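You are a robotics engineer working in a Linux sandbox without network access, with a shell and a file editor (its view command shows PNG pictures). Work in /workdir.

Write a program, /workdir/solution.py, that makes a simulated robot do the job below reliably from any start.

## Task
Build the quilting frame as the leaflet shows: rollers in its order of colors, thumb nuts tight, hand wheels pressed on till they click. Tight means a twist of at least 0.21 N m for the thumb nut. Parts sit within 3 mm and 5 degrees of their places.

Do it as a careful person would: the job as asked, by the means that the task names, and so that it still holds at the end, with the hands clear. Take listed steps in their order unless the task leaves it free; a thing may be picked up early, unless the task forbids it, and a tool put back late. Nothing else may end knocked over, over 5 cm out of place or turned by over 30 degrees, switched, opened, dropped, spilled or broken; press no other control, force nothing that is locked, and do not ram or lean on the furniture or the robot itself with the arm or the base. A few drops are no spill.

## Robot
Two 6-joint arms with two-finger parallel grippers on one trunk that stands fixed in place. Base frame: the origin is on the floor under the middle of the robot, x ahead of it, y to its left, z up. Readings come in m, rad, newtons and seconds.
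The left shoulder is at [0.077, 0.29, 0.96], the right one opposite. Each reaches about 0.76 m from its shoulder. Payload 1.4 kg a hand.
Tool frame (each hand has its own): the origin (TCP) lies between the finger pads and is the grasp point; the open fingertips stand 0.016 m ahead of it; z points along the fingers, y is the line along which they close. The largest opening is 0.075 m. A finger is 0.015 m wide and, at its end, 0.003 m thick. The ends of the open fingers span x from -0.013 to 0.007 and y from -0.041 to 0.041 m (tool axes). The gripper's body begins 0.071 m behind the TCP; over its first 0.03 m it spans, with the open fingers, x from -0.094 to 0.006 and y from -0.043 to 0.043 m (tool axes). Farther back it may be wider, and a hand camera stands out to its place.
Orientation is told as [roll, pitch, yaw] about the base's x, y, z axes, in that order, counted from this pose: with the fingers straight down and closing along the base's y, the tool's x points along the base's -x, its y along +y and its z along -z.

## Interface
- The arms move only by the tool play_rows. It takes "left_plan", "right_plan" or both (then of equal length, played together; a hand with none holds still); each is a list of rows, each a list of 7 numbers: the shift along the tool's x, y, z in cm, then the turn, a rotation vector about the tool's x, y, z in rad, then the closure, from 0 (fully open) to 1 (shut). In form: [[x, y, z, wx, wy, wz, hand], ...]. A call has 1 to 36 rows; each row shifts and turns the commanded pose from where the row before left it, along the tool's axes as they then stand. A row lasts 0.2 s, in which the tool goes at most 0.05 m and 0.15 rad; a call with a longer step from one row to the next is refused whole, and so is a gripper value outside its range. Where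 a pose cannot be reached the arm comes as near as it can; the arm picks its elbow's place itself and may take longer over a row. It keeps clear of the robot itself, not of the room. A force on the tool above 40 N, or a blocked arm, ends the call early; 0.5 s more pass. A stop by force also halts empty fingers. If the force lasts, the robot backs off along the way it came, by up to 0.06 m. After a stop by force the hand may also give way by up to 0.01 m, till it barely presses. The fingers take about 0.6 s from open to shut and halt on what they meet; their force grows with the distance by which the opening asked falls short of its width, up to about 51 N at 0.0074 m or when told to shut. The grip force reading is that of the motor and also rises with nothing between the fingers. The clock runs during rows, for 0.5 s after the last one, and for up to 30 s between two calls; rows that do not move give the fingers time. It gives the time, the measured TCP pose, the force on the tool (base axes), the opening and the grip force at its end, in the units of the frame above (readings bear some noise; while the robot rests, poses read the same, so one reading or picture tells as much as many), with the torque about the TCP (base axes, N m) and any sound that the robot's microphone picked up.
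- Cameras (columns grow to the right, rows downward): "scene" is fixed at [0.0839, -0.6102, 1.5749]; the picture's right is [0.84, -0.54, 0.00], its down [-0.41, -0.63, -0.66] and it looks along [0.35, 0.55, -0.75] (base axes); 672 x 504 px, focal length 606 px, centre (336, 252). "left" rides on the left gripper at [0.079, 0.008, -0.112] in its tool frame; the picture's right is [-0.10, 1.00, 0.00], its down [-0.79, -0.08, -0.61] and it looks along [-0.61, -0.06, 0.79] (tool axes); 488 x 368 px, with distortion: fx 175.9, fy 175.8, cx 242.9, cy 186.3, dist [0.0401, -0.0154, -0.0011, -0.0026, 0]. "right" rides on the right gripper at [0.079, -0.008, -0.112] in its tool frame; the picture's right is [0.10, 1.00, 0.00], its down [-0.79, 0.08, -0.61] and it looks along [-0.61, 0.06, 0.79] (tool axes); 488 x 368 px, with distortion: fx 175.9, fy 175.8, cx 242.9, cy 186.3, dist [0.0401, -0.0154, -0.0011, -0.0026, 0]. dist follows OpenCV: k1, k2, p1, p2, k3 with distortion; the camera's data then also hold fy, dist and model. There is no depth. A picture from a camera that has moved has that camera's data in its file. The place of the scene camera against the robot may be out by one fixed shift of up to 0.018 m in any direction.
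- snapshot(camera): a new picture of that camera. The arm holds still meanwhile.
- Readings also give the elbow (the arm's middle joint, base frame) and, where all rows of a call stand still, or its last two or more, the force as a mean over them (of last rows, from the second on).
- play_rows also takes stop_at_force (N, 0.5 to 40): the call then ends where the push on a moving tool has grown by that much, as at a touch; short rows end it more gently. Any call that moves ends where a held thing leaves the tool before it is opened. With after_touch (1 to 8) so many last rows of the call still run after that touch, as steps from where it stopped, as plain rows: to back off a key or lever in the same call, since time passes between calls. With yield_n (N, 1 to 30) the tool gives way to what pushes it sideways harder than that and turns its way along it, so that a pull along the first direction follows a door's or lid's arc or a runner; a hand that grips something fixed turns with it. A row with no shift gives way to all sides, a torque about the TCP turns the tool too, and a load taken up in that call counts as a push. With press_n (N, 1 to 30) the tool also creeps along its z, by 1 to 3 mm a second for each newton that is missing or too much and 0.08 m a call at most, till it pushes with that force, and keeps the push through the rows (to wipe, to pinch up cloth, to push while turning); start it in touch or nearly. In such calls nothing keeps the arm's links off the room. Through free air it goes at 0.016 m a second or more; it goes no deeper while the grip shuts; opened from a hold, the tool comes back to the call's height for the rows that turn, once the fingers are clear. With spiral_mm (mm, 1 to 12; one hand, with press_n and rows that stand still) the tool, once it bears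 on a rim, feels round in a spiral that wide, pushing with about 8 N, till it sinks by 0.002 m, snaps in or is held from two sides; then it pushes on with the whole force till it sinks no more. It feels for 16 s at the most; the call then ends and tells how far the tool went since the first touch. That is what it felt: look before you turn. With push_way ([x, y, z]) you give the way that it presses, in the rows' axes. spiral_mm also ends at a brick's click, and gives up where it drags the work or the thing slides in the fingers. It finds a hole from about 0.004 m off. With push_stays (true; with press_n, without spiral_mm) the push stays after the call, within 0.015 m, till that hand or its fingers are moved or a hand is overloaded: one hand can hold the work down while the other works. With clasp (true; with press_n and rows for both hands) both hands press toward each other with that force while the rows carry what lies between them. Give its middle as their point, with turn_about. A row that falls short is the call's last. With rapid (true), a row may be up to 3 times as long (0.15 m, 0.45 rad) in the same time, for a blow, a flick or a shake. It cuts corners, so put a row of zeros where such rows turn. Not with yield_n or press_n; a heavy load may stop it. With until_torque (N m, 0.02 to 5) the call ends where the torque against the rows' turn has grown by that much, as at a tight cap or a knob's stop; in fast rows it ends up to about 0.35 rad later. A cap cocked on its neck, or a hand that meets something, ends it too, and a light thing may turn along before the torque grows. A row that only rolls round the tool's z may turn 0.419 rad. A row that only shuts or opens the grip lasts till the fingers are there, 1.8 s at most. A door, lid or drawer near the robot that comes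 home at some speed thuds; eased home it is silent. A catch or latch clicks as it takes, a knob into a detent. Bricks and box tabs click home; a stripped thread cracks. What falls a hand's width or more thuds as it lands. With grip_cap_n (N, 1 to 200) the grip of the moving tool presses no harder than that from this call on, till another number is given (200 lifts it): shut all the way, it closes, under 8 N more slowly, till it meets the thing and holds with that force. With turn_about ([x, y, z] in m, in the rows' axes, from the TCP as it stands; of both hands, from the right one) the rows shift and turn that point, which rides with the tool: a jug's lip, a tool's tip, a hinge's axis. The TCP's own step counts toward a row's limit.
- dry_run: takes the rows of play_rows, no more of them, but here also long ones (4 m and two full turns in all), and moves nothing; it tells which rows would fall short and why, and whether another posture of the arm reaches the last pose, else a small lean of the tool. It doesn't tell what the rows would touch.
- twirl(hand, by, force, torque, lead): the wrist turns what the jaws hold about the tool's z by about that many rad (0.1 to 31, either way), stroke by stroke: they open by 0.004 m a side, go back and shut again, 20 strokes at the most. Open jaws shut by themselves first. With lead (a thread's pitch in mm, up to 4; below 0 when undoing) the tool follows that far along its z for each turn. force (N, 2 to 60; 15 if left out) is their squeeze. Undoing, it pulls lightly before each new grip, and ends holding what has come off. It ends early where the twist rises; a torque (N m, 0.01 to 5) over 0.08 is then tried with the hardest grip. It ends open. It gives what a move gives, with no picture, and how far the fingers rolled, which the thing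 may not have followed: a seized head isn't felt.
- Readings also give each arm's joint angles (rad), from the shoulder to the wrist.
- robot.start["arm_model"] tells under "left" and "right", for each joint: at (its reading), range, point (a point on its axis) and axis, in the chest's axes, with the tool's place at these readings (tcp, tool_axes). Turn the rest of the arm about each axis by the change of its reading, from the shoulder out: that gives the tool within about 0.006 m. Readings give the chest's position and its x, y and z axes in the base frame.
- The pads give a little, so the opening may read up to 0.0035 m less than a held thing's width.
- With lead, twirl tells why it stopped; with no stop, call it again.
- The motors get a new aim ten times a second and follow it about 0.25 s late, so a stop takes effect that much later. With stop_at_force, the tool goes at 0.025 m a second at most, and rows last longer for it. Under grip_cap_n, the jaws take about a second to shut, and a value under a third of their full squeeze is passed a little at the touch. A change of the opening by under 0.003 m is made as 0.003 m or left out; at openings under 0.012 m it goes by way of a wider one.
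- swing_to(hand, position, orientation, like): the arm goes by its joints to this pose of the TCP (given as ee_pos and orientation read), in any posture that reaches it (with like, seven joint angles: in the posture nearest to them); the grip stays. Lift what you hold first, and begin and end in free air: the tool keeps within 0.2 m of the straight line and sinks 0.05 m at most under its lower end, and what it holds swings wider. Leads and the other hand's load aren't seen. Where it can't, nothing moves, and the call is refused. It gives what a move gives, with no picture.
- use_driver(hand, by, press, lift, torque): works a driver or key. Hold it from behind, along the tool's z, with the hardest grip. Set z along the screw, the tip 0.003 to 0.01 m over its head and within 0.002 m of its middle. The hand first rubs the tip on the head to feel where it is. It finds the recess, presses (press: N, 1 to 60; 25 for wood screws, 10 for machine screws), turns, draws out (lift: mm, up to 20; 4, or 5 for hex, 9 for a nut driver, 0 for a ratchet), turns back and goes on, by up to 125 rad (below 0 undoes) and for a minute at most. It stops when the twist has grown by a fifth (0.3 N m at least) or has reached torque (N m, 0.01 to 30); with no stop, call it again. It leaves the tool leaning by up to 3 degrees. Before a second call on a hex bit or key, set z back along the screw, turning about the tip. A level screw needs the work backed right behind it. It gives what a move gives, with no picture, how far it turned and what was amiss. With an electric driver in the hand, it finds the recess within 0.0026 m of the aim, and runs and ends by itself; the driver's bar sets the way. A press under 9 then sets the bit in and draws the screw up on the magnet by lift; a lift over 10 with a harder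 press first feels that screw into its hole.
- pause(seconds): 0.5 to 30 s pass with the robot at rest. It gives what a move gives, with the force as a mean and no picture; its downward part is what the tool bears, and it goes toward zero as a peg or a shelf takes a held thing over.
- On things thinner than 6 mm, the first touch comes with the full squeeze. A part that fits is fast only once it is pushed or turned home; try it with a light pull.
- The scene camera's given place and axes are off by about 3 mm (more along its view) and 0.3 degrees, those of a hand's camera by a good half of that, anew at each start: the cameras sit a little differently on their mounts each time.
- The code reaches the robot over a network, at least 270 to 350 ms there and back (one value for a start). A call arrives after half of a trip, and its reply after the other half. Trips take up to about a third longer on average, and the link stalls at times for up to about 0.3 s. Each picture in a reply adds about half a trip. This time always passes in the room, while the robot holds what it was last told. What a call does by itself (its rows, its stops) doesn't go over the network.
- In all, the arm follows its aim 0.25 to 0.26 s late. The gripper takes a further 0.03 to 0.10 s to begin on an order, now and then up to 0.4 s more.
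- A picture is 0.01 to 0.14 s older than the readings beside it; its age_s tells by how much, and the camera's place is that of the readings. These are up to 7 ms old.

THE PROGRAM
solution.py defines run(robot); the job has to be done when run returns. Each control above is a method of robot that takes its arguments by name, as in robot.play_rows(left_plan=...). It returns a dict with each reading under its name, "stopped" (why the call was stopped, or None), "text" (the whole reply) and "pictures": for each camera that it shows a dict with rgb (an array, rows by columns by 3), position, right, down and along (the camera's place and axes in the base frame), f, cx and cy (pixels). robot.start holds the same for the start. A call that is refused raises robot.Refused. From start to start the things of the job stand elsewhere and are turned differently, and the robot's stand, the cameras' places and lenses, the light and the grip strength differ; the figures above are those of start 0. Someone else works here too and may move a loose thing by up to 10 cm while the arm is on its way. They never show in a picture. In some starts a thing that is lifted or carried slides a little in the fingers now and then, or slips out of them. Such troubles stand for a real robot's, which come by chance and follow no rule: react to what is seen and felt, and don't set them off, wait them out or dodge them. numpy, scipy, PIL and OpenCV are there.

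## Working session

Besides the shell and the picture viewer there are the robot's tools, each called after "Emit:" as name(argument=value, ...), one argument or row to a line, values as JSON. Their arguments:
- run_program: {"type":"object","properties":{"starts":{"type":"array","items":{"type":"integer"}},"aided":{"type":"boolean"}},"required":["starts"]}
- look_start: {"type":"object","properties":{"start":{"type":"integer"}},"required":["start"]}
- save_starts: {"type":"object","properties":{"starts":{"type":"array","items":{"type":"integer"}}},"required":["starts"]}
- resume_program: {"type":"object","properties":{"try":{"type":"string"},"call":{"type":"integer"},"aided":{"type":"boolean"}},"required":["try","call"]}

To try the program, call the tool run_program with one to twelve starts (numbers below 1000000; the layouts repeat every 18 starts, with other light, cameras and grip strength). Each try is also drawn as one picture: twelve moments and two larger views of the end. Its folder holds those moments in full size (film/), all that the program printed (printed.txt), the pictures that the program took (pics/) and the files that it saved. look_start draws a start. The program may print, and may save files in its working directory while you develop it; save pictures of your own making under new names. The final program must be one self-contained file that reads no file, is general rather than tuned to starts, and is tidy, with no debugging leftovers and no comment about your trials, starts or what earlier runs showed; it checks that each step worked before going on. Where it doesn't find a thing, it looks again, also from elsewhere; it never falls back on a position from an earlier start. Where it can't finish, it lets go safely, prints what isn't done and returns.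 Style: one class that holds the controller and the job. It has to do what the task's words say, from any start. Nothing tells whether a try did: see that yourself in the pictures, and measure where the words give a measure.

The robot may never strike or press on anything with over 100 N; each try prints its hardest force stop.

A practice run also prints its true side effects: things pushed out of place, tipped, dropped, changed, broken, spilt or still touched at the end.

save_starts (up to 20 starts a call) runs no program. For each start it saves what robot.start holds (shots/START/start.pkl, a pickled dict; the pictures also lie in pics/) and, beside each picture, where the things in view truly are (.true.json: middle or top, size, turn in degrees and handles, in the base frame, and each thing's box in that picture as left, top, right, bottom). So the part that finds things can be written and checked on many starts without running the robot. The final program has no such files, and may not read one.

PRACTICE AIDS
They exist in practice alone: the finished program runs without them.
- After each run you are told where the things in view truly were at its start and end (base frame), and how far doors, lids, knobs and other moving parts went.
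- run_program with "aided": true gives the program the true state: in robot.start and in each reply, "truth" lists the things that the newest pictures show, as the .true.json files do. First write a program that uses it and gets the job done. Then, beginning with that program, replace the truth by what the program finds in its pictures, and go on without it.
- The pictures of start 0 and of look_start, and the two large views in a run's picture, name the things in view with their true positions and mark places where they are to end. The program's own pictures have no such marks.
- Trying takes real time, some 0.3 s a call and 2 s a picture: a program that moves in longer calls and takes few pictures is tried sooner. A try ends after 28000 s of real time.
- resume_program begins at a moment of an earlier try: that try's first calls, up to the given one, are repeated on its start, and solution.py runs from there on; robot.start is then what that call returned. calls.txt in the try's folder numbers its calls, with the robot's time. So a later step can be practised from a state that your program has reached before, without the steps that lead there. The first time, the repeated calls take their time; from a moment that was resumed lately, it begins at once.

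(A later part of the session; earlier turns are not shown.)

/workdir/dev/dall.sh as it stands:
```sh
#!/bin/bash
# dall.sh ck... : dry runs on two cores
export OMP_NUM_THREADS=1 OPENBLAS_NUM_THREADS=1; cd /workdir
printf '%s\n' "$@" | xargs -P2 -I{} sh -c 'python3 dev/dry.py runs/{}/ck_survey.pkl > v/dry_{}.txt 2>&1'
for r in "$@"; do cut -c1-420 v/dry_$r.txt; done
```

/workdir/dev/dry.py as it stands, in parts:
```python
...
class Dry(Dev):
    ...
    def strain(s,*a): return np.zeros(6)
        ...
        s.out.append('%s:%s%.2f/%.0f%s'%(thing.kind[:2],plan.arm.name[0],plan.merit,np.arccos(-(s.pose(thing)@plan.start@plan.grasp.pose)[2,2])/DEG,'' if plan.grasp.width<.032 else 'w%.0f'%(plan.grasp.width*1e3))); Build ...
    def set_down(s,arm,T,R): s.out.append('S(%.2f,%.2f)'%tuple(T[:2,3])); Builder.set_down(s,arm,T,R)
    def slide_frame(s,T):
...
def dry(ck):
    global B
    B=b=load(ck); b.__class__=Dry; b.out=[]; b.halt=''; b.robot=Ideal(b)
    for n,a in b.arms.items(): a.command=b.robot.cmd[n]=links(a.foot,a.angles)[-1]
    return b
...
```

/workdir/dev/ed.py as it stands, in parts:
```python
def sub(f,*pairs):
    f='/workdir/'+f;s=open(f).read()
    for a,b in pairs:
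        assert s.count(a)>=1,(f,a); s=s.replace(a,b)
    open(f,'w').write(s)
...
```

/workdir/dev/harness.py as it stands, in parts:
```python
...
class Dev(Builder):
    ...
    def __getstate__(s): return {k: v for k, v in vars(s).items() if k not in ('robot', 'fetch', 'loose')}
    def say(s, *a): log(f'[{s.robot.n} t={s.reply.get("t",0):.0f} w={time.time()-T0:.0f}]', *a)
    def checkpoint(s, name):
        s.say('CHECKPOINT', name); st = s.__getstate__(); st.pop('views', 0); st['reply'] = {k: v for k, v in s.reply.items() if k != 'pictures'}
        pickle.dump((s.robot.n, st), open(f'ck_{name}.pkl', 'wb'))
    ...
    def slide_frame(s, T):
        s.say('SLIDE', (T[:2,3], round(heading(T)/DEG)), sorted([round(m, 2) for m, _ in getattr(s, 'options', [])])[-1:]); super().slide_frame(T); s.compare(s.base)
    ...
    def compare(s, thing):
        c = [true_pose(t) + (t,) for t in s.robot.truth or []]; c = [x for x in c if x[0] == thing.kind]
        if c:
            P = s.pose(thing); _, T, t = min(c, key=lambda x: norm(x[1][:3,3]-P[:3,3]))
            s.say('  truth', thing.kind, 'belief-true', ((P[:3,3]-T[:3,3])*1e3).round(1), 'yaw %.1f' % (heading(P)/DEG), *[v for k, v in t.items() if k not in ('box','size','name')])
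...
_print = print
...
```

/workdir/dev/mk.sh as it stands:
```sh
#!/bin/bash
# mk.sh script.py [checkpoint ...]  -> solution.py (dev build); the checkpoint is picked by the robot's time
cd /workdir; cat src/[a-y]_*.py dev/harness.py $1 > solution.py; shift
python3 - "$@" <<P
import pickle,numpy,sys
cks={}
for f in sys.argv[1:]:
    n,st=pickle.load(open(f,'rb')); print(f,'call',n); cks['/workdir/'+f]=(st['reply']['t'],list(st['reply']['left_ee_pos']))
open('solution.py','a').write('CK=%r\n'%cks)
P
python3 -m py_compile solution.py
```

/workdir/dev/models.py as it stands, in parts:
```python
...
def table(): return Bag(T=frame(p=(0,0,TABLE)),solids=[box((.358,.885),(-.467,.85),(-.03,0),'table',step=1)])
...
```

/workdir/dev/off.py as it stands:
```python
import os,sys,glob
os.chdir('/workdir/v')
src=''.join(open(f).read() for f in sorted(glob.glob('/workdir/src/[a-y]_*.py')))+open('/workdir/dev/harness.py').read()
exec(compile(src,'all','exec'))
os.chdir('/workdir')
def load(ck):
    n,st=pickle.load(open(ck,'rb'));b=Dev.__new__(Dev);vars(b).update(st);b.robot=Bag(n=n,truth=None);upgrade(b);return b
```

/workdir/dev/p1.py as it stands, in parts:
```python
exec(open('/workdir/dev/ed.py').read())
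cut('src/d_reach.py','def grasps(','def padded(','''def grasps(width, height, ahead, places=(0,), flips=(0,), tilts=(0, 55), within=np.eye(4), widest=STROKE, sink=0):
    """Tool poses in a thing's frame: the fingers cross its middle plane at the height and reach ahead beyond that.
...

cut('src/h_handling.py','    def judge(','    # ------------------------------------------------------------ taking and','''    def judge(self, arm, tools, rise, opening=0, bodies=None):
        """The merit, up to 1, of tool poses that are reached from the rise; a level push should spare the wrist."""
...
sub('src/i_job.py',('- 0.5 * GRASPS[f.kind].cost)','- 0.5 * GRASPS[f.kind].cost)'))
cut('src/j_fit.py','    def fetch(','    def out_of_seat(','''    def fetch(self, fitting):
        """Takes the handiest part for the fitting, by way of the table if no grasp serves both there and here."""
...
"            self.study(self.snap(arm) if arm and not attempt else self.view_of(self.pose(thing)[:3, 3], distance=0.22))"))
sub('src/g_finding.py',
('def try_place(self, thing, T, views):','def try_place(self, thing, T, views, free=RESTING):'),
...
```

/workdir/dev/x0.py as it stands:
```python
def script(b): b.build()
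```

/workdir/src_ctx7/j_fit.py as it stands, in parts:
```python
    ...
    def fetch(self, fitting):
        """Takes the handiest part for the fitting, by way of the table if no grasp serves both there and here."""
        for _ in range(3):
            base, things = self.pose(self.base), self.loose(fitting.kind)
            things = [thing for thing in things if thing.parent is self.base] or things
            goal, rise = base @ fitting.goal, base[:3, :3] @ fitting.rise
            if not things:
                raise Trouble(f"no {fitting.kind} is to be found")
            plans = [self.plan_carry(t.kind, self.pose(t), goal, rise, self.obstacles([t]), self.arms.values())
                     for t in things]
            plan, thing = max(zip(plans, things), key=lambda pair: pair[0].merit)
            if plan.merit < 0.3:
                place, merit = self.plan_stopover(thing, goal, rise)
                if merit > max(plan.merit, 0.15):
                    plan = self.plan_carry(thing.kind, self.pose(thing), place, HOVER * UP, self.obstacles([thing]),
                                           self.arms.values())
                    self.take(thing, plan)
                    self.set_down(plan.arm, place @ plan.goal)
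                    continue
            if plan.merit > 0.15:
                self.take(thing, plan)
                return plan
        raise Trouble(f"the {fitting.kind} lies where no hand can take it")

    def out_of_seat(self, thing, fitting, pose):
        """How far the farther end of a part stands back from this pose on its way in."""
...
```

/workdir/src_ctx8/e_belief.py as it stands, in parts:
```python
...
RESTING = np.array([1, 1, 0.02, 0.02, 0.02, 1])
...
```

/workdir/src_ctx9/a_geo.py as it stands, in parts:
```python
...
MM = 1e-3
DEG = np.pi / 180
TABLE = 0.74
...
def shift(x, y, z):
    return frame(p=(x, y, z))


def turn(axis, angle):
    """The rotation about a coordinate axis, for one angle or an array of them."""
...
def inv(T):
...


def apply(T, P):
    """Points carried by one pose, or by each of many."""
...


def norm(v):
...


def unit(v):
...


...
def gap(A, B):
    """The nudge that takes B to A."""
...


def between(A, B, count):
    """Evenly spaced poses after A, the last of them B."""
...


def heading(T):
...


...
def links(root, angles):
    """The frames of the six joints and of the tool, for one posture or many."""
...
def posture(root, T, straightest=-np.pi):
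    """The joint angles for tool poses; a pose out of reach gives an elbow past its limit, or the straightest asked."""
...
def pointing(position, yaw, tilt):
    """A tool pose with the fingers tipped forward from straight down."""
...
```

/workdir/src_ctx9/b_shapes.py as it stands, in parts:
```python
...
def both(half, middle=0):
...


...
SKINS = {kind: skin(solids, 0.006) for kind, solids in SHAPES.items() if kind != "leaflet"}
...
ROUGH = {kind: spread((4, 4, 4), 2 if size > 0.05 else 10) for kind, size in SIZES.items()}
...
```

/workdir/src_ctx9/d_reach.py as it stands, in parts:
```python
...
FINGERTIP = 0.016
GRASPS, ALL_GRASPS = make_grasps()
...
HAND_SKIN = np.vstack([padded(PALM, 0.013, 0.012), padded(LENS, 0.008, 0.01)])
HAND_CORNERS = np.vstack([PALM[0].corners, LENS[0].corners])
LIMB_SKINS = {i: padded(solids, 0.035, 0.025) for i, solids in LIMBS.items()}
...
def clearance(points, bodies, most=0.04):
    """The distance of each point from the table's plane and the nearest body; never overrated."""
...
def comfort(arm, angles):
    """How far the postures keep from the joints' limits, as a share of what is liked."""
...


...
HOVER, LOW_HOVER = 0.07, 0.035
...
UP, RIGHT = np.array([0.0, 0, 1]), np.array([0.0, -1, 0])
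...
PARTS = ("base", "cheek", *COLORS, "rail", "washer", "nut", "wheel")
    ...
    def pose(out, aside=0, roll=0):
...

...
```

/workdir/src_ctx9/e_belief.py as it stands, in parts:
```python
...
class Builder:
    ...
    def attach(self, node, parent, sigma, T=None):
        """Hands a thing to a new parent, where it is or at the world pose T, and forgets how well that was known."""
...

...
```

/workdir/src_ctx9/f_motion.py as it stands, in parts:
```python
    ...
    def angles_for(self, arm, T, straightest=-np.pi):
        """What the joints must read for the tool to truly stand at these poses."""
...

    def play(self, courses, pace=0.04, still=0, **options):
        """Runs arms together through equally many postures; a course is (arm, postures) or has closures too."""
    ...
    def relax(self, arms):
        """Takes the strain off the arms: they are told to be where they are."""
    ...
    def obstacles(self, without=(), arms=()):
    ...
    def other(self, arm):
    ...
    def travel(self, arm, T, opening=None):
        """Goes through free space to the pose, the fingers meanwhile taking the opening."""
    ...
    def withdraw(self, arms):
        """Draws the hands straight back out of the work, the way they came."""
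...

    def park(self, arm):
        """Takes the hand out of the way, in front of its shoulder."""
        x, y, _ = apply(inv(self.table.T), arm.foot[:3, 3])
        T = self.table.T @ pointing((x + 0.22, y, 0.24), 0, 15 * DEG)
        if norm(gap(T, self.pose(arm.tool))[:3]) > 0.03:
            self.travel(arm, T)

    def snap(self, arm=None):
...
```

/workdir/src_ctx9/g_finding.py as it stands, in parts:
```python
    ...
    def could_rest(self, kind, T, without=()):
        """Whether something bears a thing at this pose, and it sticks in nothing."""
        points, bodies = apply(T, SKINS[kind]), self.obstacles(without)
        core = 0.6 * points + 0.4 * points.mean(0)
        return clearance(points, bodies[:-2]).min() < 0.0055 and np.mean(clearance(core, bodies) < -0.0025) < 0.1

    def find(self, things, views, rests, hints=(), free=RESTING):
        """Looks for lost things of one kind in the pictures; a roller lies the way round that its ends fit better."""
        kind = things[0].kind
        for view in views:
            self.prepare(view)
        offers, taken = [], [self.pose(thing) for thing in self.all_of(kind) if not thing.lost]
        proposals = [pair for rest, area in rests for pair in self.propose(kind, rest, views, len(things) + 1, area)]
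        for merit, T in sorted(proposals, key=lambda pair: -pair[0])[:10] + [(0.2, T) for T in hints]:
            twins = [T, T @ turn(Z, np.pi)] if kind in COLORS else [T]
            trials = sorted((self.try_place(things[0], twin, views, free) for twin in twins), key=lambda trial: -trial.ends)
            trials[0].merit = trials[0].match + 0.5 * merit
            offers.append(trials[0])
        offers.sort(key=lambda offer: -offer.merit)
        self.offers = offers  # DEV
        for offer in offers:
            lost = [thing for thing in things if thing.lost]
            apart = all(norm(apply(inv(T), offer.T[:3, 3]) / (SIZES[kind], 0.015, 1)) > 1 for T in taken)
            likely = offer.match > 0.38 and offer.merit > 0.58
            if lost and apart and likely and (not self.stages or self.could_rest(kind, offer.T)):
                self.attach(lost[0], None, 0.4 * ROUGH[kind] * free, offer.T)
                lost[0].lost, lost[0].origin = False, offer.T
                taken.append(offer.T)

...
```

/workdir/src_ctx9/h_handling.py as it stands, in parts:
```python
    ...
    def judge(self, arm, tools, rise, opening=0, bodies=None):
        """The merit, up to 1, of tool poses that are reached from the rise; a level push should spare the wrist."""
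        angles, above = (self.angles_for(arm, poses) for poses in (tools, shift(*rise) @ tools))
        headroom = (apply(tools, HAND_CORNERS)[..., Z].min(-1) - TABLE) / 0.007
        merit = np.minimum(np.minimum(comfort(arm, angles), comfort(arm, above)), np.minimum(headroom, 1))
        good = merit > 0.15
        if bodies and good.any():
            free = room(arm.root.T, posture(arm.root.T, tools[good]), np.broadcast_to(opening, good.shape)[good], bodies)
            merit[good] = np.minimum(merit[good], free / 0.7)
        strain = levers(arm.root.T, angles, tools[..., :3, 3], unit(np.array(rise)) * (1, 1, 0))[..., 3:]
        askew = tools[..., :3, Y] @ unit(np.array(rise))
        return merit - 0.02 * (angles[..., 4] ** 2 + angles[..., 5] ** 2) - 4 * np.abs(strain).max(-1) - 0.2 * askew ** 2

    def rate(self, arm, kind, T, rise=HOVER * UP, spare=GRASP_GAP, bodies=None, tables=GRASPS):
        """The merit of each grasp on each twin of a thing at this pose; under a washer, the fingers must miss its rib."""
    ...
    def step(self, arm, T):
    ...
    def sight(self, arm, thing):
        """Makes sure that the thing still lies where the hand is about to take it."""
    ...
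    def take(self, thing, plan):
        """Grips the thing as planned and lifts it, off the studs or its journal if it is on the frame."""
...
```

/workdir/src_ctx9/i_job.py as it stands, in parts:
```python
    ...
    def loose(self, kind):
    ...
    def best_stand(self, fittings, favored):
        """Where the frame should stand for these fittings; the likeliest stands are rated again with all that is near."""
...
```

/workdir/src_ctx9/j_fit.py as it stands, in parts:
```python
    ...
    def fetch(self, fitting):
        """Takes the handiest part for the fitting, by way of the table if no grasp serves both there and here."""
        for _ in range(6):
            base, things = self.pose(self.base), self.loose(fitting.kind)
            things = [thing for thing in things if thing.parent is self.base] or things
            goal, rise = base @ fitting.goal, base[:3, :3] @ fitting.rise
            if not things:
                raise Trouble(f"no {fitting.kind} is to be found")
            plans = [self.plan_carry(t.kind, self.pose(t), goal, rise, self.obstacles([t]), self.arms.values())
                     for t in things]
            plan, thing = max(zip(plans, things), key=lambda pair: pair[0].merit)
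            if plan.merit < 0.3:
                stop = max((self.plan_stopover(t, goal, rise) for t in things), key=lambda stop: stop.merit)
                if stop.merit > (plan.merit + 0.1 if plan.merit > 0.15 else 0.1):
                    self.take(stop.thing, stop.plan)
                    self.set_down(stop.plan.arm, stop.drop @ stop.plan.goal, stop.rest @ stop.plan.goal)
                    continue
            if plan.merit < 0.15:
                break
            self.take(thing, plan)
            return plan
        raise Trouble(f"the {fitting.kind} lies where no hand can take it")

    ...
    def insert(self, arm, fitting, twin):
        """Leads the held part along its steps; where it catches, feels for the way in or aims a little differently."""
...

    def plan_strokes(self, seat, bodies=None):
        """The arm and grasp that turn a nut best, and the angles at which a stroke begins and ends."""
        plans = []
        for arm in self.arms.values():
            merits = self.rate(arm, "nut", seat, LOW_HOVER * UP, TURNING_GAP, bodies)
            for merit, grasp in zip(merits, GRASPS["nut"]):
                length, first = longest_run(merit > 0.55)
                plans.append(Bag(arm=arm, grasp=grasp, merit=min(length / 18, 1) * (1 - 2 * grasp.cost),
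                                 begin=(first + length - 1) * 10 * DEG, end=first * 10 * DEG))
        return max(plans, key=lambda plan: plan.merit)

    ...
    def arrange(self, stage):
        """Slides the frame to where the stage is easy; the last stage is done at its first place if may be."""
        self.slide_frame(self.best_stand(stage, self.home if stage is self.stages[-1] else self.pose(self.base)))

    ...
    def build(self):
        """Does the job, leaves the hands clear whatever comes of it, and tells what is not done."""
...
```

```bash
cd /workdir && python3 - <<'E'
import sys; sys.path.insert(0,'dev')
from ed import *
sub('src/g_finding.py',('''        points, bodies = apply(T, SKINS[kind]), self.obstacles(without)
        core = 0.6 * points + 0.4 * points.mean(0)
        return clearance(points, bodies[:-2]).min() < 0.0055 and np.mean(clearance(core, bodies) < -0.0025) < 0.1
''','''        points, bodies = apply(T, SKINS[kind]), self.obstacles(without)[:-2] + [(self.table.T, self.table.backdrop)]
        core = 0.6 * points + 0.4 * points.mean(0)
        borne = not self.stages or clearance(points, bodies).min() < 0.0055
        return borne and np.mean(clearance(core, bodies) < -0.0025) < 0.1
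'''),('''(not self.stages or self.could_rest(kind, offer.T))''','''(kind not in PARTS or self.could_rest(kind, offer.T))'''))
s=open('src/h_handling.py').read()
s+='''
    # ------------------------------------------------------------ parts that no hand can take

    def handiness(self, thing, T):
        """How well the better hand could take the thing at this pose."""
        bodies, cost = self.obstacles([thing]), ALL_GRASPS[thing.kind].cost
        return max(np.max(self.rate(arm, thing.kind, T, bodies=bodies, tables=ALL_GRASPS).max(1) - 0.5 * cost)
                   for arm in self.arms.values())

    def plan_drag(self, thing):
        """The best way to drag a thing over the table with the fingertips on its top, a little behind its middle."""
        T, bodies, plans = self.pose(thing), self.obstacles([thing]), []
        points = apply(T, SKINS[thing.kind])
        top = np.r_[(points.min(0) + points.max(0))[:2] / 2, points[:, 2].max()]
        lifted = [(shift(0, 0, 0.03) @ B, solids) for B, solids in bodies]
        least = min(0.005, clearance(points + 0.03 * UP, lifted).min() - MM)
        hands = np.array([pointing((0, 0, 0), 0, tilt * DEG) @ turn(Z, roll * DEG) @ shift(0, 0, -FINGERTIP)
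                          for tilt in range(0, 80, 5) for roll in (-90, 0, 90)])
        hands[:, :3, 3] -= [tips[tips[:, 2] < tips[:, 2].min() + MM].mean(0) for tips in apply(hands, TIP_CORNERS)]
        for angle, length in itertools.product(np.arange(0, 360, 30) * DEG, (0.035, 0.07)):
            move = length * turn(Z, angle)[:3, X]
            path = np.vstack([points + part * move for part in np.linspace(0.1, 1, 7)])
            ahead, aside, _ = apply(inv(self.table.T), [top, top + move]).T
            inside = ahead[1] > self.table.near + 0.04 and abs(aside[1]) < max(0.38, abs(aside[0]))
            if not inside or clearance(path + 0.03 * UP, lifted).min() < least:
                continue
            gain = self.handiness(thing, shift(*move) @ T)
            for arm in self.arms.values():
                swing = np.arctan2(*(top - arm.foot[:3, 3])[1::-1])
                tools = shift(*top - 0.005 * unit(move)) @ turn(Z, swing) @ hands
                merit = np.minimum(self.judge(arm, shift(0, 0, 0.004) @ tools, LOW_HOVER * UP, 0, self.obstacles()),
                                   self.judge(arm, shift(*move) @ tools, LOW_HOVER * UP, 0, bodies))
                plans.append(Bag(arm=arm, tool=inv(T) @ tools[merit.argmax()], move=move,
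                                 merit=min(gain, 3 * merit.max()) + 0.1 * merit.max()))
        return max(plans, key=lambda plan: plan.merit, default=Bag(merit=-1))

    def drag(self, thing):
        """Drags a thing to where it is handier, if there is such a place; tells whether it did."""
        plan = self.plan_drag(thing)
        if thing.parent or plan.merit < max(self.handiness(thing, self.pose(thing)), 0.1) + 0.15:
            return False
        arm = plan.arm
        self.park(self.other(arm))
        self.travel(arm, shift(0, 0, LOW_HOVER) @ self.pose(thing) @ plan.tool, 0)
        arm.way_out = LOW_HOVER * UP
        self.sight(arm, thing)
        start = self.pose(thing) @ plan.tool
        for height in (0.015, 0.005, 0):
            self.step(arm, shift(0, 0, height) @ start)
        ahead = arm.bias + self.strain(arm, self.pose(thing)[:3, 3], -4 * UP)
        self.play([(arm, [self.angles_for(arm, start) + ahead])], pace=0.004, still=2)
        touch = self.pose(arm.tool)
        self.play([(arm, self.angles_for(arm, between(start, shift(*plan.move) @ start, 12)) + ahead)], pace=0.006, still=2)
        moved = gap(self.pose(arm.tool), touch)[:2]
        self.attach(thing, None, ROUGH[thing.kind] * RESTING, shift(*moved, 0) @ self.pose(thing))
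        self.relax([arm])
        self.withdraw([arm])
        self.sight(arm, thing)
        return True
'''
open('src/h_handling.py','w').write(s)
sub('src/d_reach.py',('HAND_CORNERS = ','TIP_CORNERS = np.array(list(itertools.product((-0.006, 0.007), both(0.003), [FINGERTIP])))\nHAND_CORNERS = '))
sub('src/j_fit.py',('''            if plan.merit < 0.15:
                break
            self.take(thing, plan)
            return plan
''','''            if plan.merit > 0.15:
                self.take(thing, plan)
                return plan
            if not any(self.drag(t) for t in things):
                break
'''),('''        self.slide_frame(self.best_stand(''','''        for thing in self.loose(stage[-1].kind):
            if self.handiness(thing, self.pose(thing)) < 0.3:
                self.drag(thing)
        self.slide_frame(self.best_stand('''))
sub('dev/dry.py',("    def set_down(s,arm,T,R):","""    def drag(s,t):
        h=s.handiness(t,s.pose(t)); p=s.plan_drag(t); s.out.append('DRAG(%s %s h%.2f m%.2f %s)'%(t.kind,s.pose(t)[:2,3],h,p.merit,p.merit>-1 and (p.arm.name,p.move,round(np.arccos(-(s.pose(t)@p.tool)[2,2])/DEG)))); s.backing=getattr(p,'arm',None); r=Builder.drag(s,t); s.backing=None; return r
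    def set_down(s,arm,T,R):"""))
sub('dev/harness.py',("    def plan_strokes(","""    def drag(s, t):
        s.say('DRAG', t.kind, s.pose(t)[:3,3]); s.checkpoint('drag%d' % s.robot.n); s.compare(t); r = super().drag(t); s.say('DRAGGED', r, s.pose(t)[:3,3]); s.compare(t); return r
    def plan_strokes("""))
E
dev/dall.sh 028_start58 028_start60 028_start55 028_start57 027_start53 027_start43
```

```text
runs/028_start58/ck_survey.pkl calls 556 t 1629 cpu 72
   ch:r0.36/55 ch:r0.79/20 
   SL(0.52,-0.03,-18 m0.33) or:l0.82/18 wh:l0.90/15 bl:l0.37/18 
   SL(0.48,-0.01,0 m0.56) ra:r0.85/35 ra:r0.85/5 wa:l0.99/25 wa:l1.00/50 wa:l0.84/0 wa:l0.83/35 DRAG(nut [ 0.777 -0.419] h-0.55 m0.98 ('right', array([-0.061,  0.035,  0.   ]), 70)) 
   SL(0.48,-0.01,0 m1.17) nu:r1.00/50 l110/40 nu:r1.00/20 l220/0 
   SL(0.48,-0.11,0 m1.26) nu:r1.00/20 r140/35 nu:r1.00/50 r230/0 
   SL(0.54,-0.01,-7 m0.40) wh:l0.86/30 S(0.41,-0.19) wh:r0.86/15 back+ wh:l0.85/30 S(0.41,-0.19) wh:r0.86/15 back+ wh:l0.86/35 S(0.41,-0.19) wh:r0.80/25 back+ [The quilting frame is built.]
runs/028_start60/ck_survey.pkl calls 476 t 1369 cpu 77
   ch:r0.78/55 ch:r0.79/25 
   SL(0.50,-0.03,-18 m0.46) or:l0.53/20 wh:l0.68/20 bl:l0.70/20 
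   SL(0.47,-0.01,0 m0.58) ra:r0.85/40 ra:r0.85/15 wa:l0.91/25 wa:l0.69/50 wa:l1.00/0 wa:l0.90/25 DRAG(nut [ 0.746 -0.343] h-0.54 m1.00 ('right', array([-0.07,  0.  ,  0.  ]), 60)) 
   SL(0.47,-0.01,0 m1.17) nu:r0.96/50 l110/40 nu:r1.00/45 l220/0 
   SL(0.50,-0.13,-18 m1.15) nu:r1.00/20 r130/35 nu:r1.00/0 r230/0 DRAG(wheel [0.755 0.201] h-0.32 m0.84 ('left', array([-0.035,  0.061,  0.   ]), 55)) 
   SL(0.53,-0.03,-3 m0.39) wh:l0.85/40 S(0.40,-0.25) [Mishap: the left arm finds no free way.] S(0.56,0.35) wh:l0.86/40 S(0.40,-0.25) [Mishap: the left arm finds no free way.] S(0.56,0.35) wh:l0.86/40 S(0.40,-0.25) [Mishap: the left arm finds no free way.] [Giving up: enough.] S(0.56,0.35) [Not done: wheel, wheel, wheel.]
runs/028_start55/ck_survey.pkl calls 564 t 1648 cpu 71
   ch:r0.78/55 ch:r0.79/20 
   SL(0.52,-0.03,-18 m0.55) or:l0.68/14 wh:l0.81/10 bl:l0.88/14 
   SL(0.49,-0.01,-9 m0.53) ra:r0.86/45 ra:r0.85/15 wa:l1.00/50 wa:l1.00/50 wa:l1.00/20 wa:l0.86/30 
   SL(0.49,-0.01,9 m1.15) nu:r1.00/50 l120/35 nu:r1.00/15 l230/0 
   SL(0.47,-0.08,-0 m1.04) nu:r1.00/25 r130/35 nu:r0.52/55 r220/0 
   SL(0.53,-0.01,-3 m0.39) wh:l0.85/30 S(0.40,-0.18) wh:r0.86/20 back+ wh:l0.85/30 S(0.40,-0.18) wh:r0.86/20 back+ wh:l0.85/40 S(0.45,-0.18) wh:r0.80/25 back+ [The quilting frame is built.]
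runs/028_start57/ck_survey.pkl calls 549 t 1618 cpu 60
   ch:l0.79/55 ch:r0.79/20 
   SL(0.53,-0.03,-24 m0.67) or:l0.92/20 wh:l0.90/20 bl:l0.88/20 
   SL(0.51,-0.01,-9 m0.59) ra:r0.86/45 ra:r0.85/5 wa:l0.83/35 wa:l0.69/50 wa:l1.00/0 wa:l0.95/20 
   SL(0.53,-0.01,26 m1.23) nu:r1.00/45 l130/30 nu:r1.00/5 l230/0 
   SL(0.53,-0.06,-24 m1.69) nu:r1.00/50 r160/10 nu:r1.00/45 r230/0 
   SL(0.56,0.01,1 m0.41) wh:r0.60/45 back+ wh:l0.85/30 S(0.41,-0.19) wh:r0.86/20 back+ wh:l0.85/35 S(0.45,-0.19) wh:r0.81/25 back+ [The quilting frame is built.]
runs/027_start53/ck_survey.pkl calls 560 t 1642 cpu 80
   ch:r0.78/55 ch:r0.79/20 
   SL(0.51,-0.01,-18 m0.59) or:l0.79/22 wh:l0.91/15 bl:l0.88/18 
   SL(0.49,-0.01,-9 m0.32) ra:r0.85/40 ra:r0.85/0 wa:l1.00/40 wa:l0.69/50 wa:l0.99/5 wa:l0.55/30 
   SL(0.48,0.01,0 m1.10) nu:r1.00/45 l120/40 nu:r1.00/20 l220/0 
   SL(0.51,-0.08,-18 m1.56) nu:r1.00/15 r160/20 nu:r0.69/50 r230/0 
   SL(0.55,-0.00,-4 m0.39) wh:r0.44/55 [Mishap: the right arm finds no free way.] S(0.40,0.18) wh:r0.82/25 back+ wh:l0.94/25 S(0.40,-0.00) wh:r0.86/15 back+ wh:l0.86/30 S(0.40,0.12) wh:r0.81/25 back+ [The quilting frame is built.]
runs/027_start43/ck_survey.pkl calls 545 t 1604 cpu 68
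   ch:r0.78/50 ch:r0.79/20 
   SL(0.51,-0.04,-18 m0.50) or:l0.66/14 wh:l0.81/14 bl:l0.88/14 
   SL(0.51,-0.04,-18 m0.63) ra:r0.86/45 ra:r0.85/0 wa:l0.72/45 wa:l0.68/55 wa:l1.00/5 wa:l1.00/20 
   SL(0.51,-0.04,18 m1.02) nu:r0.99/40 l120/40 nu:r1.00/5 l220/0 
   SL(0.51,-0.12,-18 m1.48) nu:r1.00/25 r150/20 nu:r1.00/40 r230/0 
   SL(0.56,-0.02,2 m0.38) wh:r0.44/55 [Mishap: the right arm finds no free way.] S(0.40,0.18) wh:r0.76/30 back+ wh:l0.94/25 S(0.40,0.00) wh:r0.81/25 back+ wh:l0.93/30 S(0.40,0.00) wh:r0.81/25 back+ [The quilting frame is built.]
```

```bash
cd /workdir && cat dev/q10.py; cat > dev/q13.py <<'E'
import sys; sys.argv=[sys.argv[0]]+sys.argv[1:]; ck=sys.argv[1]; __name__='x'
exec(open('/workdir/dev/dry.py').read())
b=dry(ck)
old=Builder.route
def route(s,arm,T,opening):
    try: return old(s,arm,T,opening)
    except NoWay:
        st=s.__getstate__(); pickle.dump((0,st),open(sys.argv[2],'wb')); pickle.dump((arm.name,T,opening),open(sys.argv[2]+'.a','wb')); raise SystemExit
Builder.route=route
b.build()
E
(OMP_NUM_THREADS=1 python3 dev/q13.py runs/028_start60/ck_survey.pkl v/nw60.pkl & OMP_NUM_THREADS=1 python3 dev/q13.py runs/027_start53/ck_survey.pkl v/nw53.pkl; wait); ls v/nw*
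```

```text
src_=open('/workdir/dev/dry.py').read().split("if __name__")[0]; exec(src_)
b=dry(sys.argv[1]); stop=int(sys.argv[2])
class Halt(Exception): pass
def install(f):
    if sum(g.done for st in b.stages for g in st)==stop: raise Halt
    Builder.install(b,f)
b.install=install
try: b.assemble()
except Halt: pass
del b.install; _print(*b.out); b.out=[]
st=b.__getstate__(); pickle.dump((0,st),open(sys.argv[3],'wb'))
v/nw53.pkl
v/nw53.pkl.a
v/nw60.pkl
v/nw60.pkl.a
```

```bash
cd /workdir && cat > dev/q14.py <<'E'
exec(open('/workdir/dev/off.py').read())
for f in sys.argv[1:]:
    b=load(f); name,T,opening=pickle.load(open(f+'.a','rb')); arm=b.arms[name]; s=b
    _print(f,name,'from',b.pose(arm.tool)[:3,3],arm.angles,'to',T[:3,3],posture(arm.root.T,T),'other',b.pose(b.other(arm).tool)[:3,3])
    oldroom=room
    def room(root,angles,opening,bodies,load=np.zeros((0,4)),extra=0):
        r=oldroom(root,angles,opening,bodies,load,extra); i=r.argmin(); W=links(root,angles)[-1]
        who=[oldroom(root,angles[i:i+1],opening,[bd],load,extra)[0] for bd in bodies]; k=int(np.argmin(who))
        _print('  n',len(r),'min %.2f at %d'%(r.min(),i),W[i,:3,3],angles[i],'body',k,len(bodies),bodies[k][0][:3,3],'ends %.2f %.2f'%(r[0],r[-1])); return r
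    try: b.route(arm,T,opening)
    except NoWay: pass
    room=oldroom
E
python3 dev/q14.py v/nw60.pkl v/nw53.pkl
```

```text
v/nw60.pkl left from [0.534 0.323 0.828] [ 0.057  0.571  0.274 -1.492  0.055  0.065] to [ 0.391 -0.243  0.788] [-1.008  1.206 -0.753 -1.148  0.067  0.095] other [ 0.281 -0.304  0.98 ]
  n 59 min -0.88 at 35 [ 0.543 -0.032  0.811] [-0.586  0.954 -0.346 -1.299  0.067  0.092] body 8 26 [ 0.533 -0.037  0.806] ends 1.21 1.03
  n 73 min 0.21 at 64 [ 0.385 -0.233  0.887] [-1.006  1.054 -0.85  -0.898  0.066  0.093] body 22 26 [ 0.28  -0.304  0.98 ] ends 1.21 1.03
  n 77 min 0.20 at 69 [ 0.385 -0.234  0.884] [-1.006  1.059 -0.85  -0.903  0.066  0.093] body 22 26 [ 0.28  -0.304  0.98 ] ends 1.21 1.03
  n 77 min 0.20 at 69 [ 0.385 -0.234  0.884] [-1.006  1.059 -0.85  -0.903  0.066  0.093] body 22 26 [ 0.28  -0.304  0.98 ] ends 1.21 1.03
  n 83 min 0.22 at 74 [ 0.384 -0.233  0.888] [-1.006  1.05  -0.85  -0.894  0.066  0.093] body 22 26 [ 0.28  -0.304  0.98 ] ends 1.21 1.03
  n 83 min 0.22 at 74 [ 0.384 -0.233  0.888] [-1.006  1.05  -0.85  -0.894  0.066  0.093] body 22 26 [ 0.28  -0.304  0.98 ] ends 1.21 1.03
  n 89 min 0.20 at 75 [ 0.37  -0.211  0.958] [-1.005  0.901 -0.85  -0.745  0.065  0.092] body 22 26 [ 0.28  -0.304  0.98 ] ends 1.21 1.03
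v/nw53.pkl right from [0.409 0.309 0.83 ] [ 1.079  1.241 -0.876 -1.403 -0.051 -0.023] to [ 0.592 -0.176  0.81 ] [ 0.004  0.917  0.405 -2.384  0.546 -1.621] other [0.281 0.299 0.98 ]
  n 61 min -0.91 at 42 [ 0.608 -0.018  0.796] [ 0.326  1.019  0.022 -2.075  0.375 -1.141] body 2 26 [ 0.611 -0.014  0.806] ends 0.46 1.16
  n 73 min -0.18 at 4 [0.406 0.305 0.869] [ 1.073  1.182 -0.874 -1.276 -0.014 -0.028] body 22 26 [0.28  0.299 0.981] ends 0.46 1.16
  n 77 min -0.19 at 3 [0.407 0.305 0.866] [ 1.073  1.187 -0.874 -1.281 -0.014 -0.028] body 22 26 [0.28  0.299 0.981] ends 0.46 1.16
  n 77 min -0.19 at 3 [0.407 0.305 0.866] [ 1.073  1.187 -0.874 -1.281 -0.014 -0.028] body 22 26 [0.28  0.299 0.981] ends 0.46 1.16
  n 83 min -0.21 at 10 [0.395 0.284 0.959] [ 1.07   0.996 -0.874 -1.089 -0.012 -0.027] body 25 26 [0.261 0.299 1.224] ends 0.46 1.16
  n 83 min -0.21 at 10 [0.395 0.284 0.959] [ 1.07   0.996 -0.874 -1.089 -0.012 -0.027] body 25 26 [0.261 0.299 1.224] ends 0.46 1.16
  n 89 min -0.44 at 14 [0.387 0.27  0.999] [ 1.069  0.911 -0.874 -1.004 -0.011 -0.026] body 22 26 [0.28  0.299 0.981] ends 0.46 1.16
```

```bash
cd /workdir && python3 - <<'E'
import sys; sys.path.insert(0,'dev')
from ed import *
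sub('src/f_motion.py',('''    def park(self, arm):
        """Takes the hand out of the way, in front of its shoulder."""
        x, y, _ = apply(inv(self.table.T), arm.foot[:3, 3])
        T = self.table.T @ pointing((x + 0.22, y, 0.24), 0, 15 * DEG)
        if norm(gap(T, self.pose(arm.tool))[:3]) > 0.03:
            self.travel(arm, T)
''','''    def parking(self, arm):
        """The pose in which a hand is out of the way, in front of its shoulder."""
        return pointing((*arm.foot[:2, 3] + 0.22 * self.table.T[:2, X], TABLE + 0.24), heading(self.table.T), 15 * DEG)

    def park(self, arm):
        if norm(gap(self.parking(arm), self.pose(arm.tool))[:3]) > 0.03:
            self.travel(arm, self.parking(arm))
'''))
sub('src/h_handling.py',('''        merit = np.minimum(np.minimum(comfort(arm, angles), comfort(arm, above)), np.minimum(headroom, 1))
''','''        apart = (norm(tools[..., :2, 3] - self.parking(self.other(arm))[:2, 3]) - 0.135) / 0.05
        merit = np.min([comfort(arm, angles), comfort(arm, above), headroom, apart], 0).clip(max=1)
'''))
E
dev/dall.sh 028_start58 028_start60 027_start53 027_start43 028_start54 028_start56 028_start59 028_start62 027_start45 028_start64
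```

```text
runs/028_start58/ck_survey.pkl calls 557 t 1633 cpu 65
   ch:r0.36/55 ch:r0.79/20 
   SL(0.52,-0.03,-18 m0.33) or:l0.82/18 wh:l0.90/15 bl:l0.37/18 
   SL(0.48,-0.01,0 m0.56) ra:r0.85/35 ra:r0.85/5 wa:l0.99/25 wa:l1.00/50 wa:l0.84/0 wa:l0.83/35 DRAG(nut [ 0.777 -0.419] h-0.55 m0.98 ('right', array([-0.061,  0.035,  0.   ]), 70)) 
   SL(0.48,-0.01,0 m1.17) nu:r1.00/50 l110/40 nu:r1.00/20 l220/0 
   SL(0.48,-0.11,0 m1.26) nu:r1.00/20 r140/35 nu:r1.00/50 r230/0 
   SL(0.54,-0.01,-7 m0.40) wh:l0.85/45 S(0.45,-0.19) wh:r0.86/15 back+ wh:l0.85/45 S(0.45,-0.19) wh:r0.86/15 back+ wh:l0.85/45 S(0.45,-0.19) wh:r0.80/25 back+ [The quilting frame is built.]
runs/028_start60/ck_survey.pkl calls 562 t 1661 cpu 66
   ch:r0.78/55 ch:r0.79/25 
   SL(0.50,-0.03,-18 m0.46) or:l0.53/20 wh:l0.68/20 bl:l0.70/20 
   SL(0.47,-0.01,0 m0.58) ra:r0.85/40 ra:r0.85/15 wa:l0.91/25 wa:l0.69/50 wa:l1.00/0 wa:l0.90/25 DRAG(nut [ 0.746 -0.343] h-0.54 m1.00 ('right', array([-0.07,  0.  ,  0.  ]), 60)) 
   SL(0.47,-0.01,0 m1.17) nu:r0.96/50 l110/40 nu:r1.00/45 l220/0 
   SL(0.50,-0.13,-18 m1.15) nu:r1.00/20 r130/35 nu:r1.00/0 r230/0 DRAG(wheel [0.755 0.201] h-0.32 m0.84 ('left', array([-0.035,  0.061,  0.   ]), 55)) 
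   SL(0.53,-0.03,-3 m0.39) wh:l0.95/30 S(0.40,0.17) wh:r0.69/35 back+ wh:l0.97/30 S(0.40,0.17) wh:r0.69/35 back+ wh:l0.86/50 S(0.40,0.17) wh:r0.69/35 back+ [The quilting frame is built.]
runs/027_start53/ck_survey.pkl calls 561 t 1653 cpu 85
   ch:r0.78/55 ch:r0.79/20 
   SL(0.51,-0.01,-18 m0.59) or:l0.79/22 wh:l0.91/15 bl:l0.88/18 
   SL(0.49,-0.01,-9 m0.32) ra:r0.85/40 ra:r0.85/0 wa:l1.00/40 wa:l0.69/50 wa:l0.99/5 wa:l0.55/30 
   SL(0.48,0.01,0 m1.10) nu:r1.00/45 l120/40 nu:r1.00/20 l220/0 
   SL(0.51,-0.08,-18 m1.56) nu:r1.00/15 r160/20 nu:r0.69/50 r230/0 
   SL(0.55,-0.00,-4 m0.39) wh:l0.94/25 S(0.40,-0.00) wh:r0.86/15 back+ wh:l0.96/30 S(0.40,-0.00) wh:r0.86/15 back+ wh:l0.86/30 S(0.40,0.12) wh:r0.81/25 back+ [The quilting frame is built.]
runs/027_start43/ck_survey.pkl calls 544 t 1616 cpu 75
   ch:r0.78/50 ch:r0.79/20 
   SL(0.51,-0.04,-18 m0.50) or:l0.66/14 wh:l0.81/14 bl:l0.88/14 
   SL(0.51,-0.04,-18 m0.63) ra:r0.86/45 ra:r0.85/0 wa:l0.72/45 wa:l0.68/55 wa:l1.00/5 wa:l1.00/20 
   SL(0.51,-0.04,18 m1.02) nu:r0.99/40 l120/40 nu:r1.00/5 l220/0 
   SL(0.51,-0.12,-18 m1.48) nu:r1.00/25 r150/20 nu:r1.00/40 r230/0 
   SL(0.56,-0.02,2 m0.38) wh:l0.94/25 S(0.40,0.00) wh:r0.82/25 back+ wh:l0.93/30 S(0.40,0.00) wh:r0.81/25 back+ wh:l0.96/30 S(0.40,0.00) wh:r0.81/25 back+ [The quilting frame is built.]
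runs/028_start54/ck_survey.pkl calls 544 t 1605 cpu 69
   ch:r0.78/50 ch:r0.79/25 
   SL(0.52,-0.04,-18 m0.35) or:l0.53/18 wh:l0.68/15 bl:l0.65/22 
   SL(0.48,-0.02,0 m0.58) ra:r0.86/35 ra:r0.86/5 wa:l0.90/30 wa:l1.00/50 wa:l1.00/15 wa:l0.77/35 
   SL(0.48,-0.02,0 m1.17) nu:r1.00/50 l110/40 nu:r1.00/40 l230/0 
   SL(0.52,-0.12,-24 m1.35) nu:r1.00/20 r140/25 nu:r1.00/0 r230/0 
   SL(0.55,-0.02,5 m0.38) wh:l0.83/30 S(0.41,-0.18) wh:r0.80/25 back+ wh:l0.83/30 S(0.41,-0.18) wh:r0.81/25 back+ wh:l0.85/45 S(0.41,-0.18) wh:r0.80/25 back+ [The quilting frame is built.]
runs/028_start56/ck_survey.pkl calls 564 t 1668 cpu 69
   ch:r0.78/55 ch:r0.79/25 
   SL(0.53,-0.04,-18 m0.55) or:l0.79/11 wh:l0.80/15 bl:l0.83/22 
   SL(0.50,-0.02,-9 m0.60) ra:r0.86/45 ra:r0.86/15 wa:l0.82/35 wa:l1.00/50 wa:l1.00/25 wa:l0.99/20 
   SL(0.50,-0.02,9 m1.15) nu:r1.00/50 l120/40 nu:r1.00/15 l230/0 
   SL(0.51,-0.12,-18 m1.30) nu:r1.00/20 r150/35 nu:r1.00/45 r230/0 
   SL(0.56,-0.01,-2 m0.39) wh:l0.96/30 S(0.41,0.13) wh:r0.85/20 back+ wh:l0.98/30 S(0.41,0.13) wh:r0.85/20 back+ wh:l0.85/50 S(0.41,0.13) wh:r0.85/20 back+ [The quilting frame is built.]
runs/028_start59/ck_survey.pkl calls 544 t 1610 cpu 74
   ch:r0.78/50 ch:r0.79/20 
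   SL(0.53,-0.03,-18 m0.72) or:l0.92/10 wh:l0.91/5 bl:l0.88/11 
   SL(0.48,-0.01,0 m0.57) ra:r0.85/30 ra:r0.85/10 wa:l0.89/30 wa:l1.00/50 wa:l1.00/5 wa:l0.99/25 
   SL(0.48,-0.01,0 m1.17) nu:r1.00/45 l110/40 nu:r1.00/20 l220/0 
   SL(0.51,-0.11,-18 m1.50) nu:r1.00/15 r150/20 nu:r1.00/50 r230/0 
   SL(0.56,-0.00,1 m0.39) wh:l0.95/30 S(0.41,-0.00) wh:r0.86/20 back+ wh:l0.96/30 S(0.41,-0.00) wh:r0.86/20 back+ wh:l0.85/45 S(0.41,0.06) wh:r0.80/25 back+ [The quilting frame is built.]
runs/028_start62/ck_survey.pkl calls 563 t 1650 cpu 68
   ch:r0.78/55 ch:r0.79/20 
   SL(0.51,-0.00,-18 m0.72) or:l0.92/14 wh:l0.91/10 bl:l0.88/10 
   SL(0.50,-0.00,-9 m0.61) ra:r0.86/45 ra:r0.85/5 wa:l0.82/35 wa:l0.69/50 wa:l1.00/15 wa:l0.99/20 
   SL(0.50,-0.01,9 m1.08) nu:r1.00/50 l120/40 nu:r1.00/30 l230/0 
   SL(0.51,-0.10,-24 m1.60) nu:r1.00/50 r160/15 nu:r1.00/15 r230/0 
   SL(0.54,-0.00,-2 m0.39) wh:l0.85/40 S(0.45,-0.19) wh:r0.86/20 back+ wh:l0.85/40 S(0.45,-0.19) wh:r0.86/20 back+ wh:l0.85/45 S(0.45,-0.19) wh:r0.80/25 back+ [The quilting frame is built.]
runs/027_start45/ck_survey.pkl calls 564 t 1653 cpu 81
   ch:r0.78/50 ch:r0.79/20 
   SL(0.51,-0.01,-24 m0.69) or:l0.92/25 wh:l0.91/20 bl:l0.88/20 
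   SL(0.50,-0.01,-9 m0.57) ra:r0.85/45 ra:r0.85/30 wa:l1.00/40 wa:l0.69/50 wa:l1.00/5 wa:l0.99/20 
   SL(0.48,0.01,0 m1.10) nu:r1.00/50 l120/40 nu:r1.00/20 l220/0 
   SL(0.51,-0.11,-24 m1.63) nu:r1.00/15 r160/15 nu:r1.00/0 r230/0 
   SL(0.54,-0.01,-1 m0.39) wh:l0.85/45 S(0.45,-0.18) wh:r0.86/20 back+ wh:l0.85/45 S(0.45,-0.18) wh:r0.86/20 back+ wh:l0.85/45 S(0.45,-0.18) wh:r0.80/25 back+ [The quilting frame is built.]
runs/028_start64/ck_survey.pkl calls 565 t 1662 cpu 84
   ch:r0.78/50 ch:r0.79/15 
   SL(0.53,-0.03,-18 m0.70) or:l0.89/14 wh:l0.91/5 bl:l0.88/11 
   SL(0.50,-0.01,-9 m0.61) ra:r0.86/40 ra:r0.86/5 wa:l0.90/30 wa:l0.69/50 wa:l1.00/5 wa:l0.99/15 
   SL(0.50,-0.01,9 m1.21) nu:r1.00/45 l120/30 nu:r1.00/50 l230/0 
   SL(0.51,-0.11,-18 m1.62) nu:r1.00/15 r160/15 nu:r1.00/0 r230/0 
   SL(0.54,-0.01,-2 m0.39) wh:l0.85/40 S(0.45,-0.19) wh:r0.86/20 back+ wh:l0.85/40 S(0.45,-0.19) wh:r0.86/20 back+ wh:l0.85/45 S(0.45,-0.19) wh:r0.80/25 back+ [The quilting frame is built.]
```

```bash
cd /workdir
dev/mk.sh dev/x0.py
```

```text
(no output)
```

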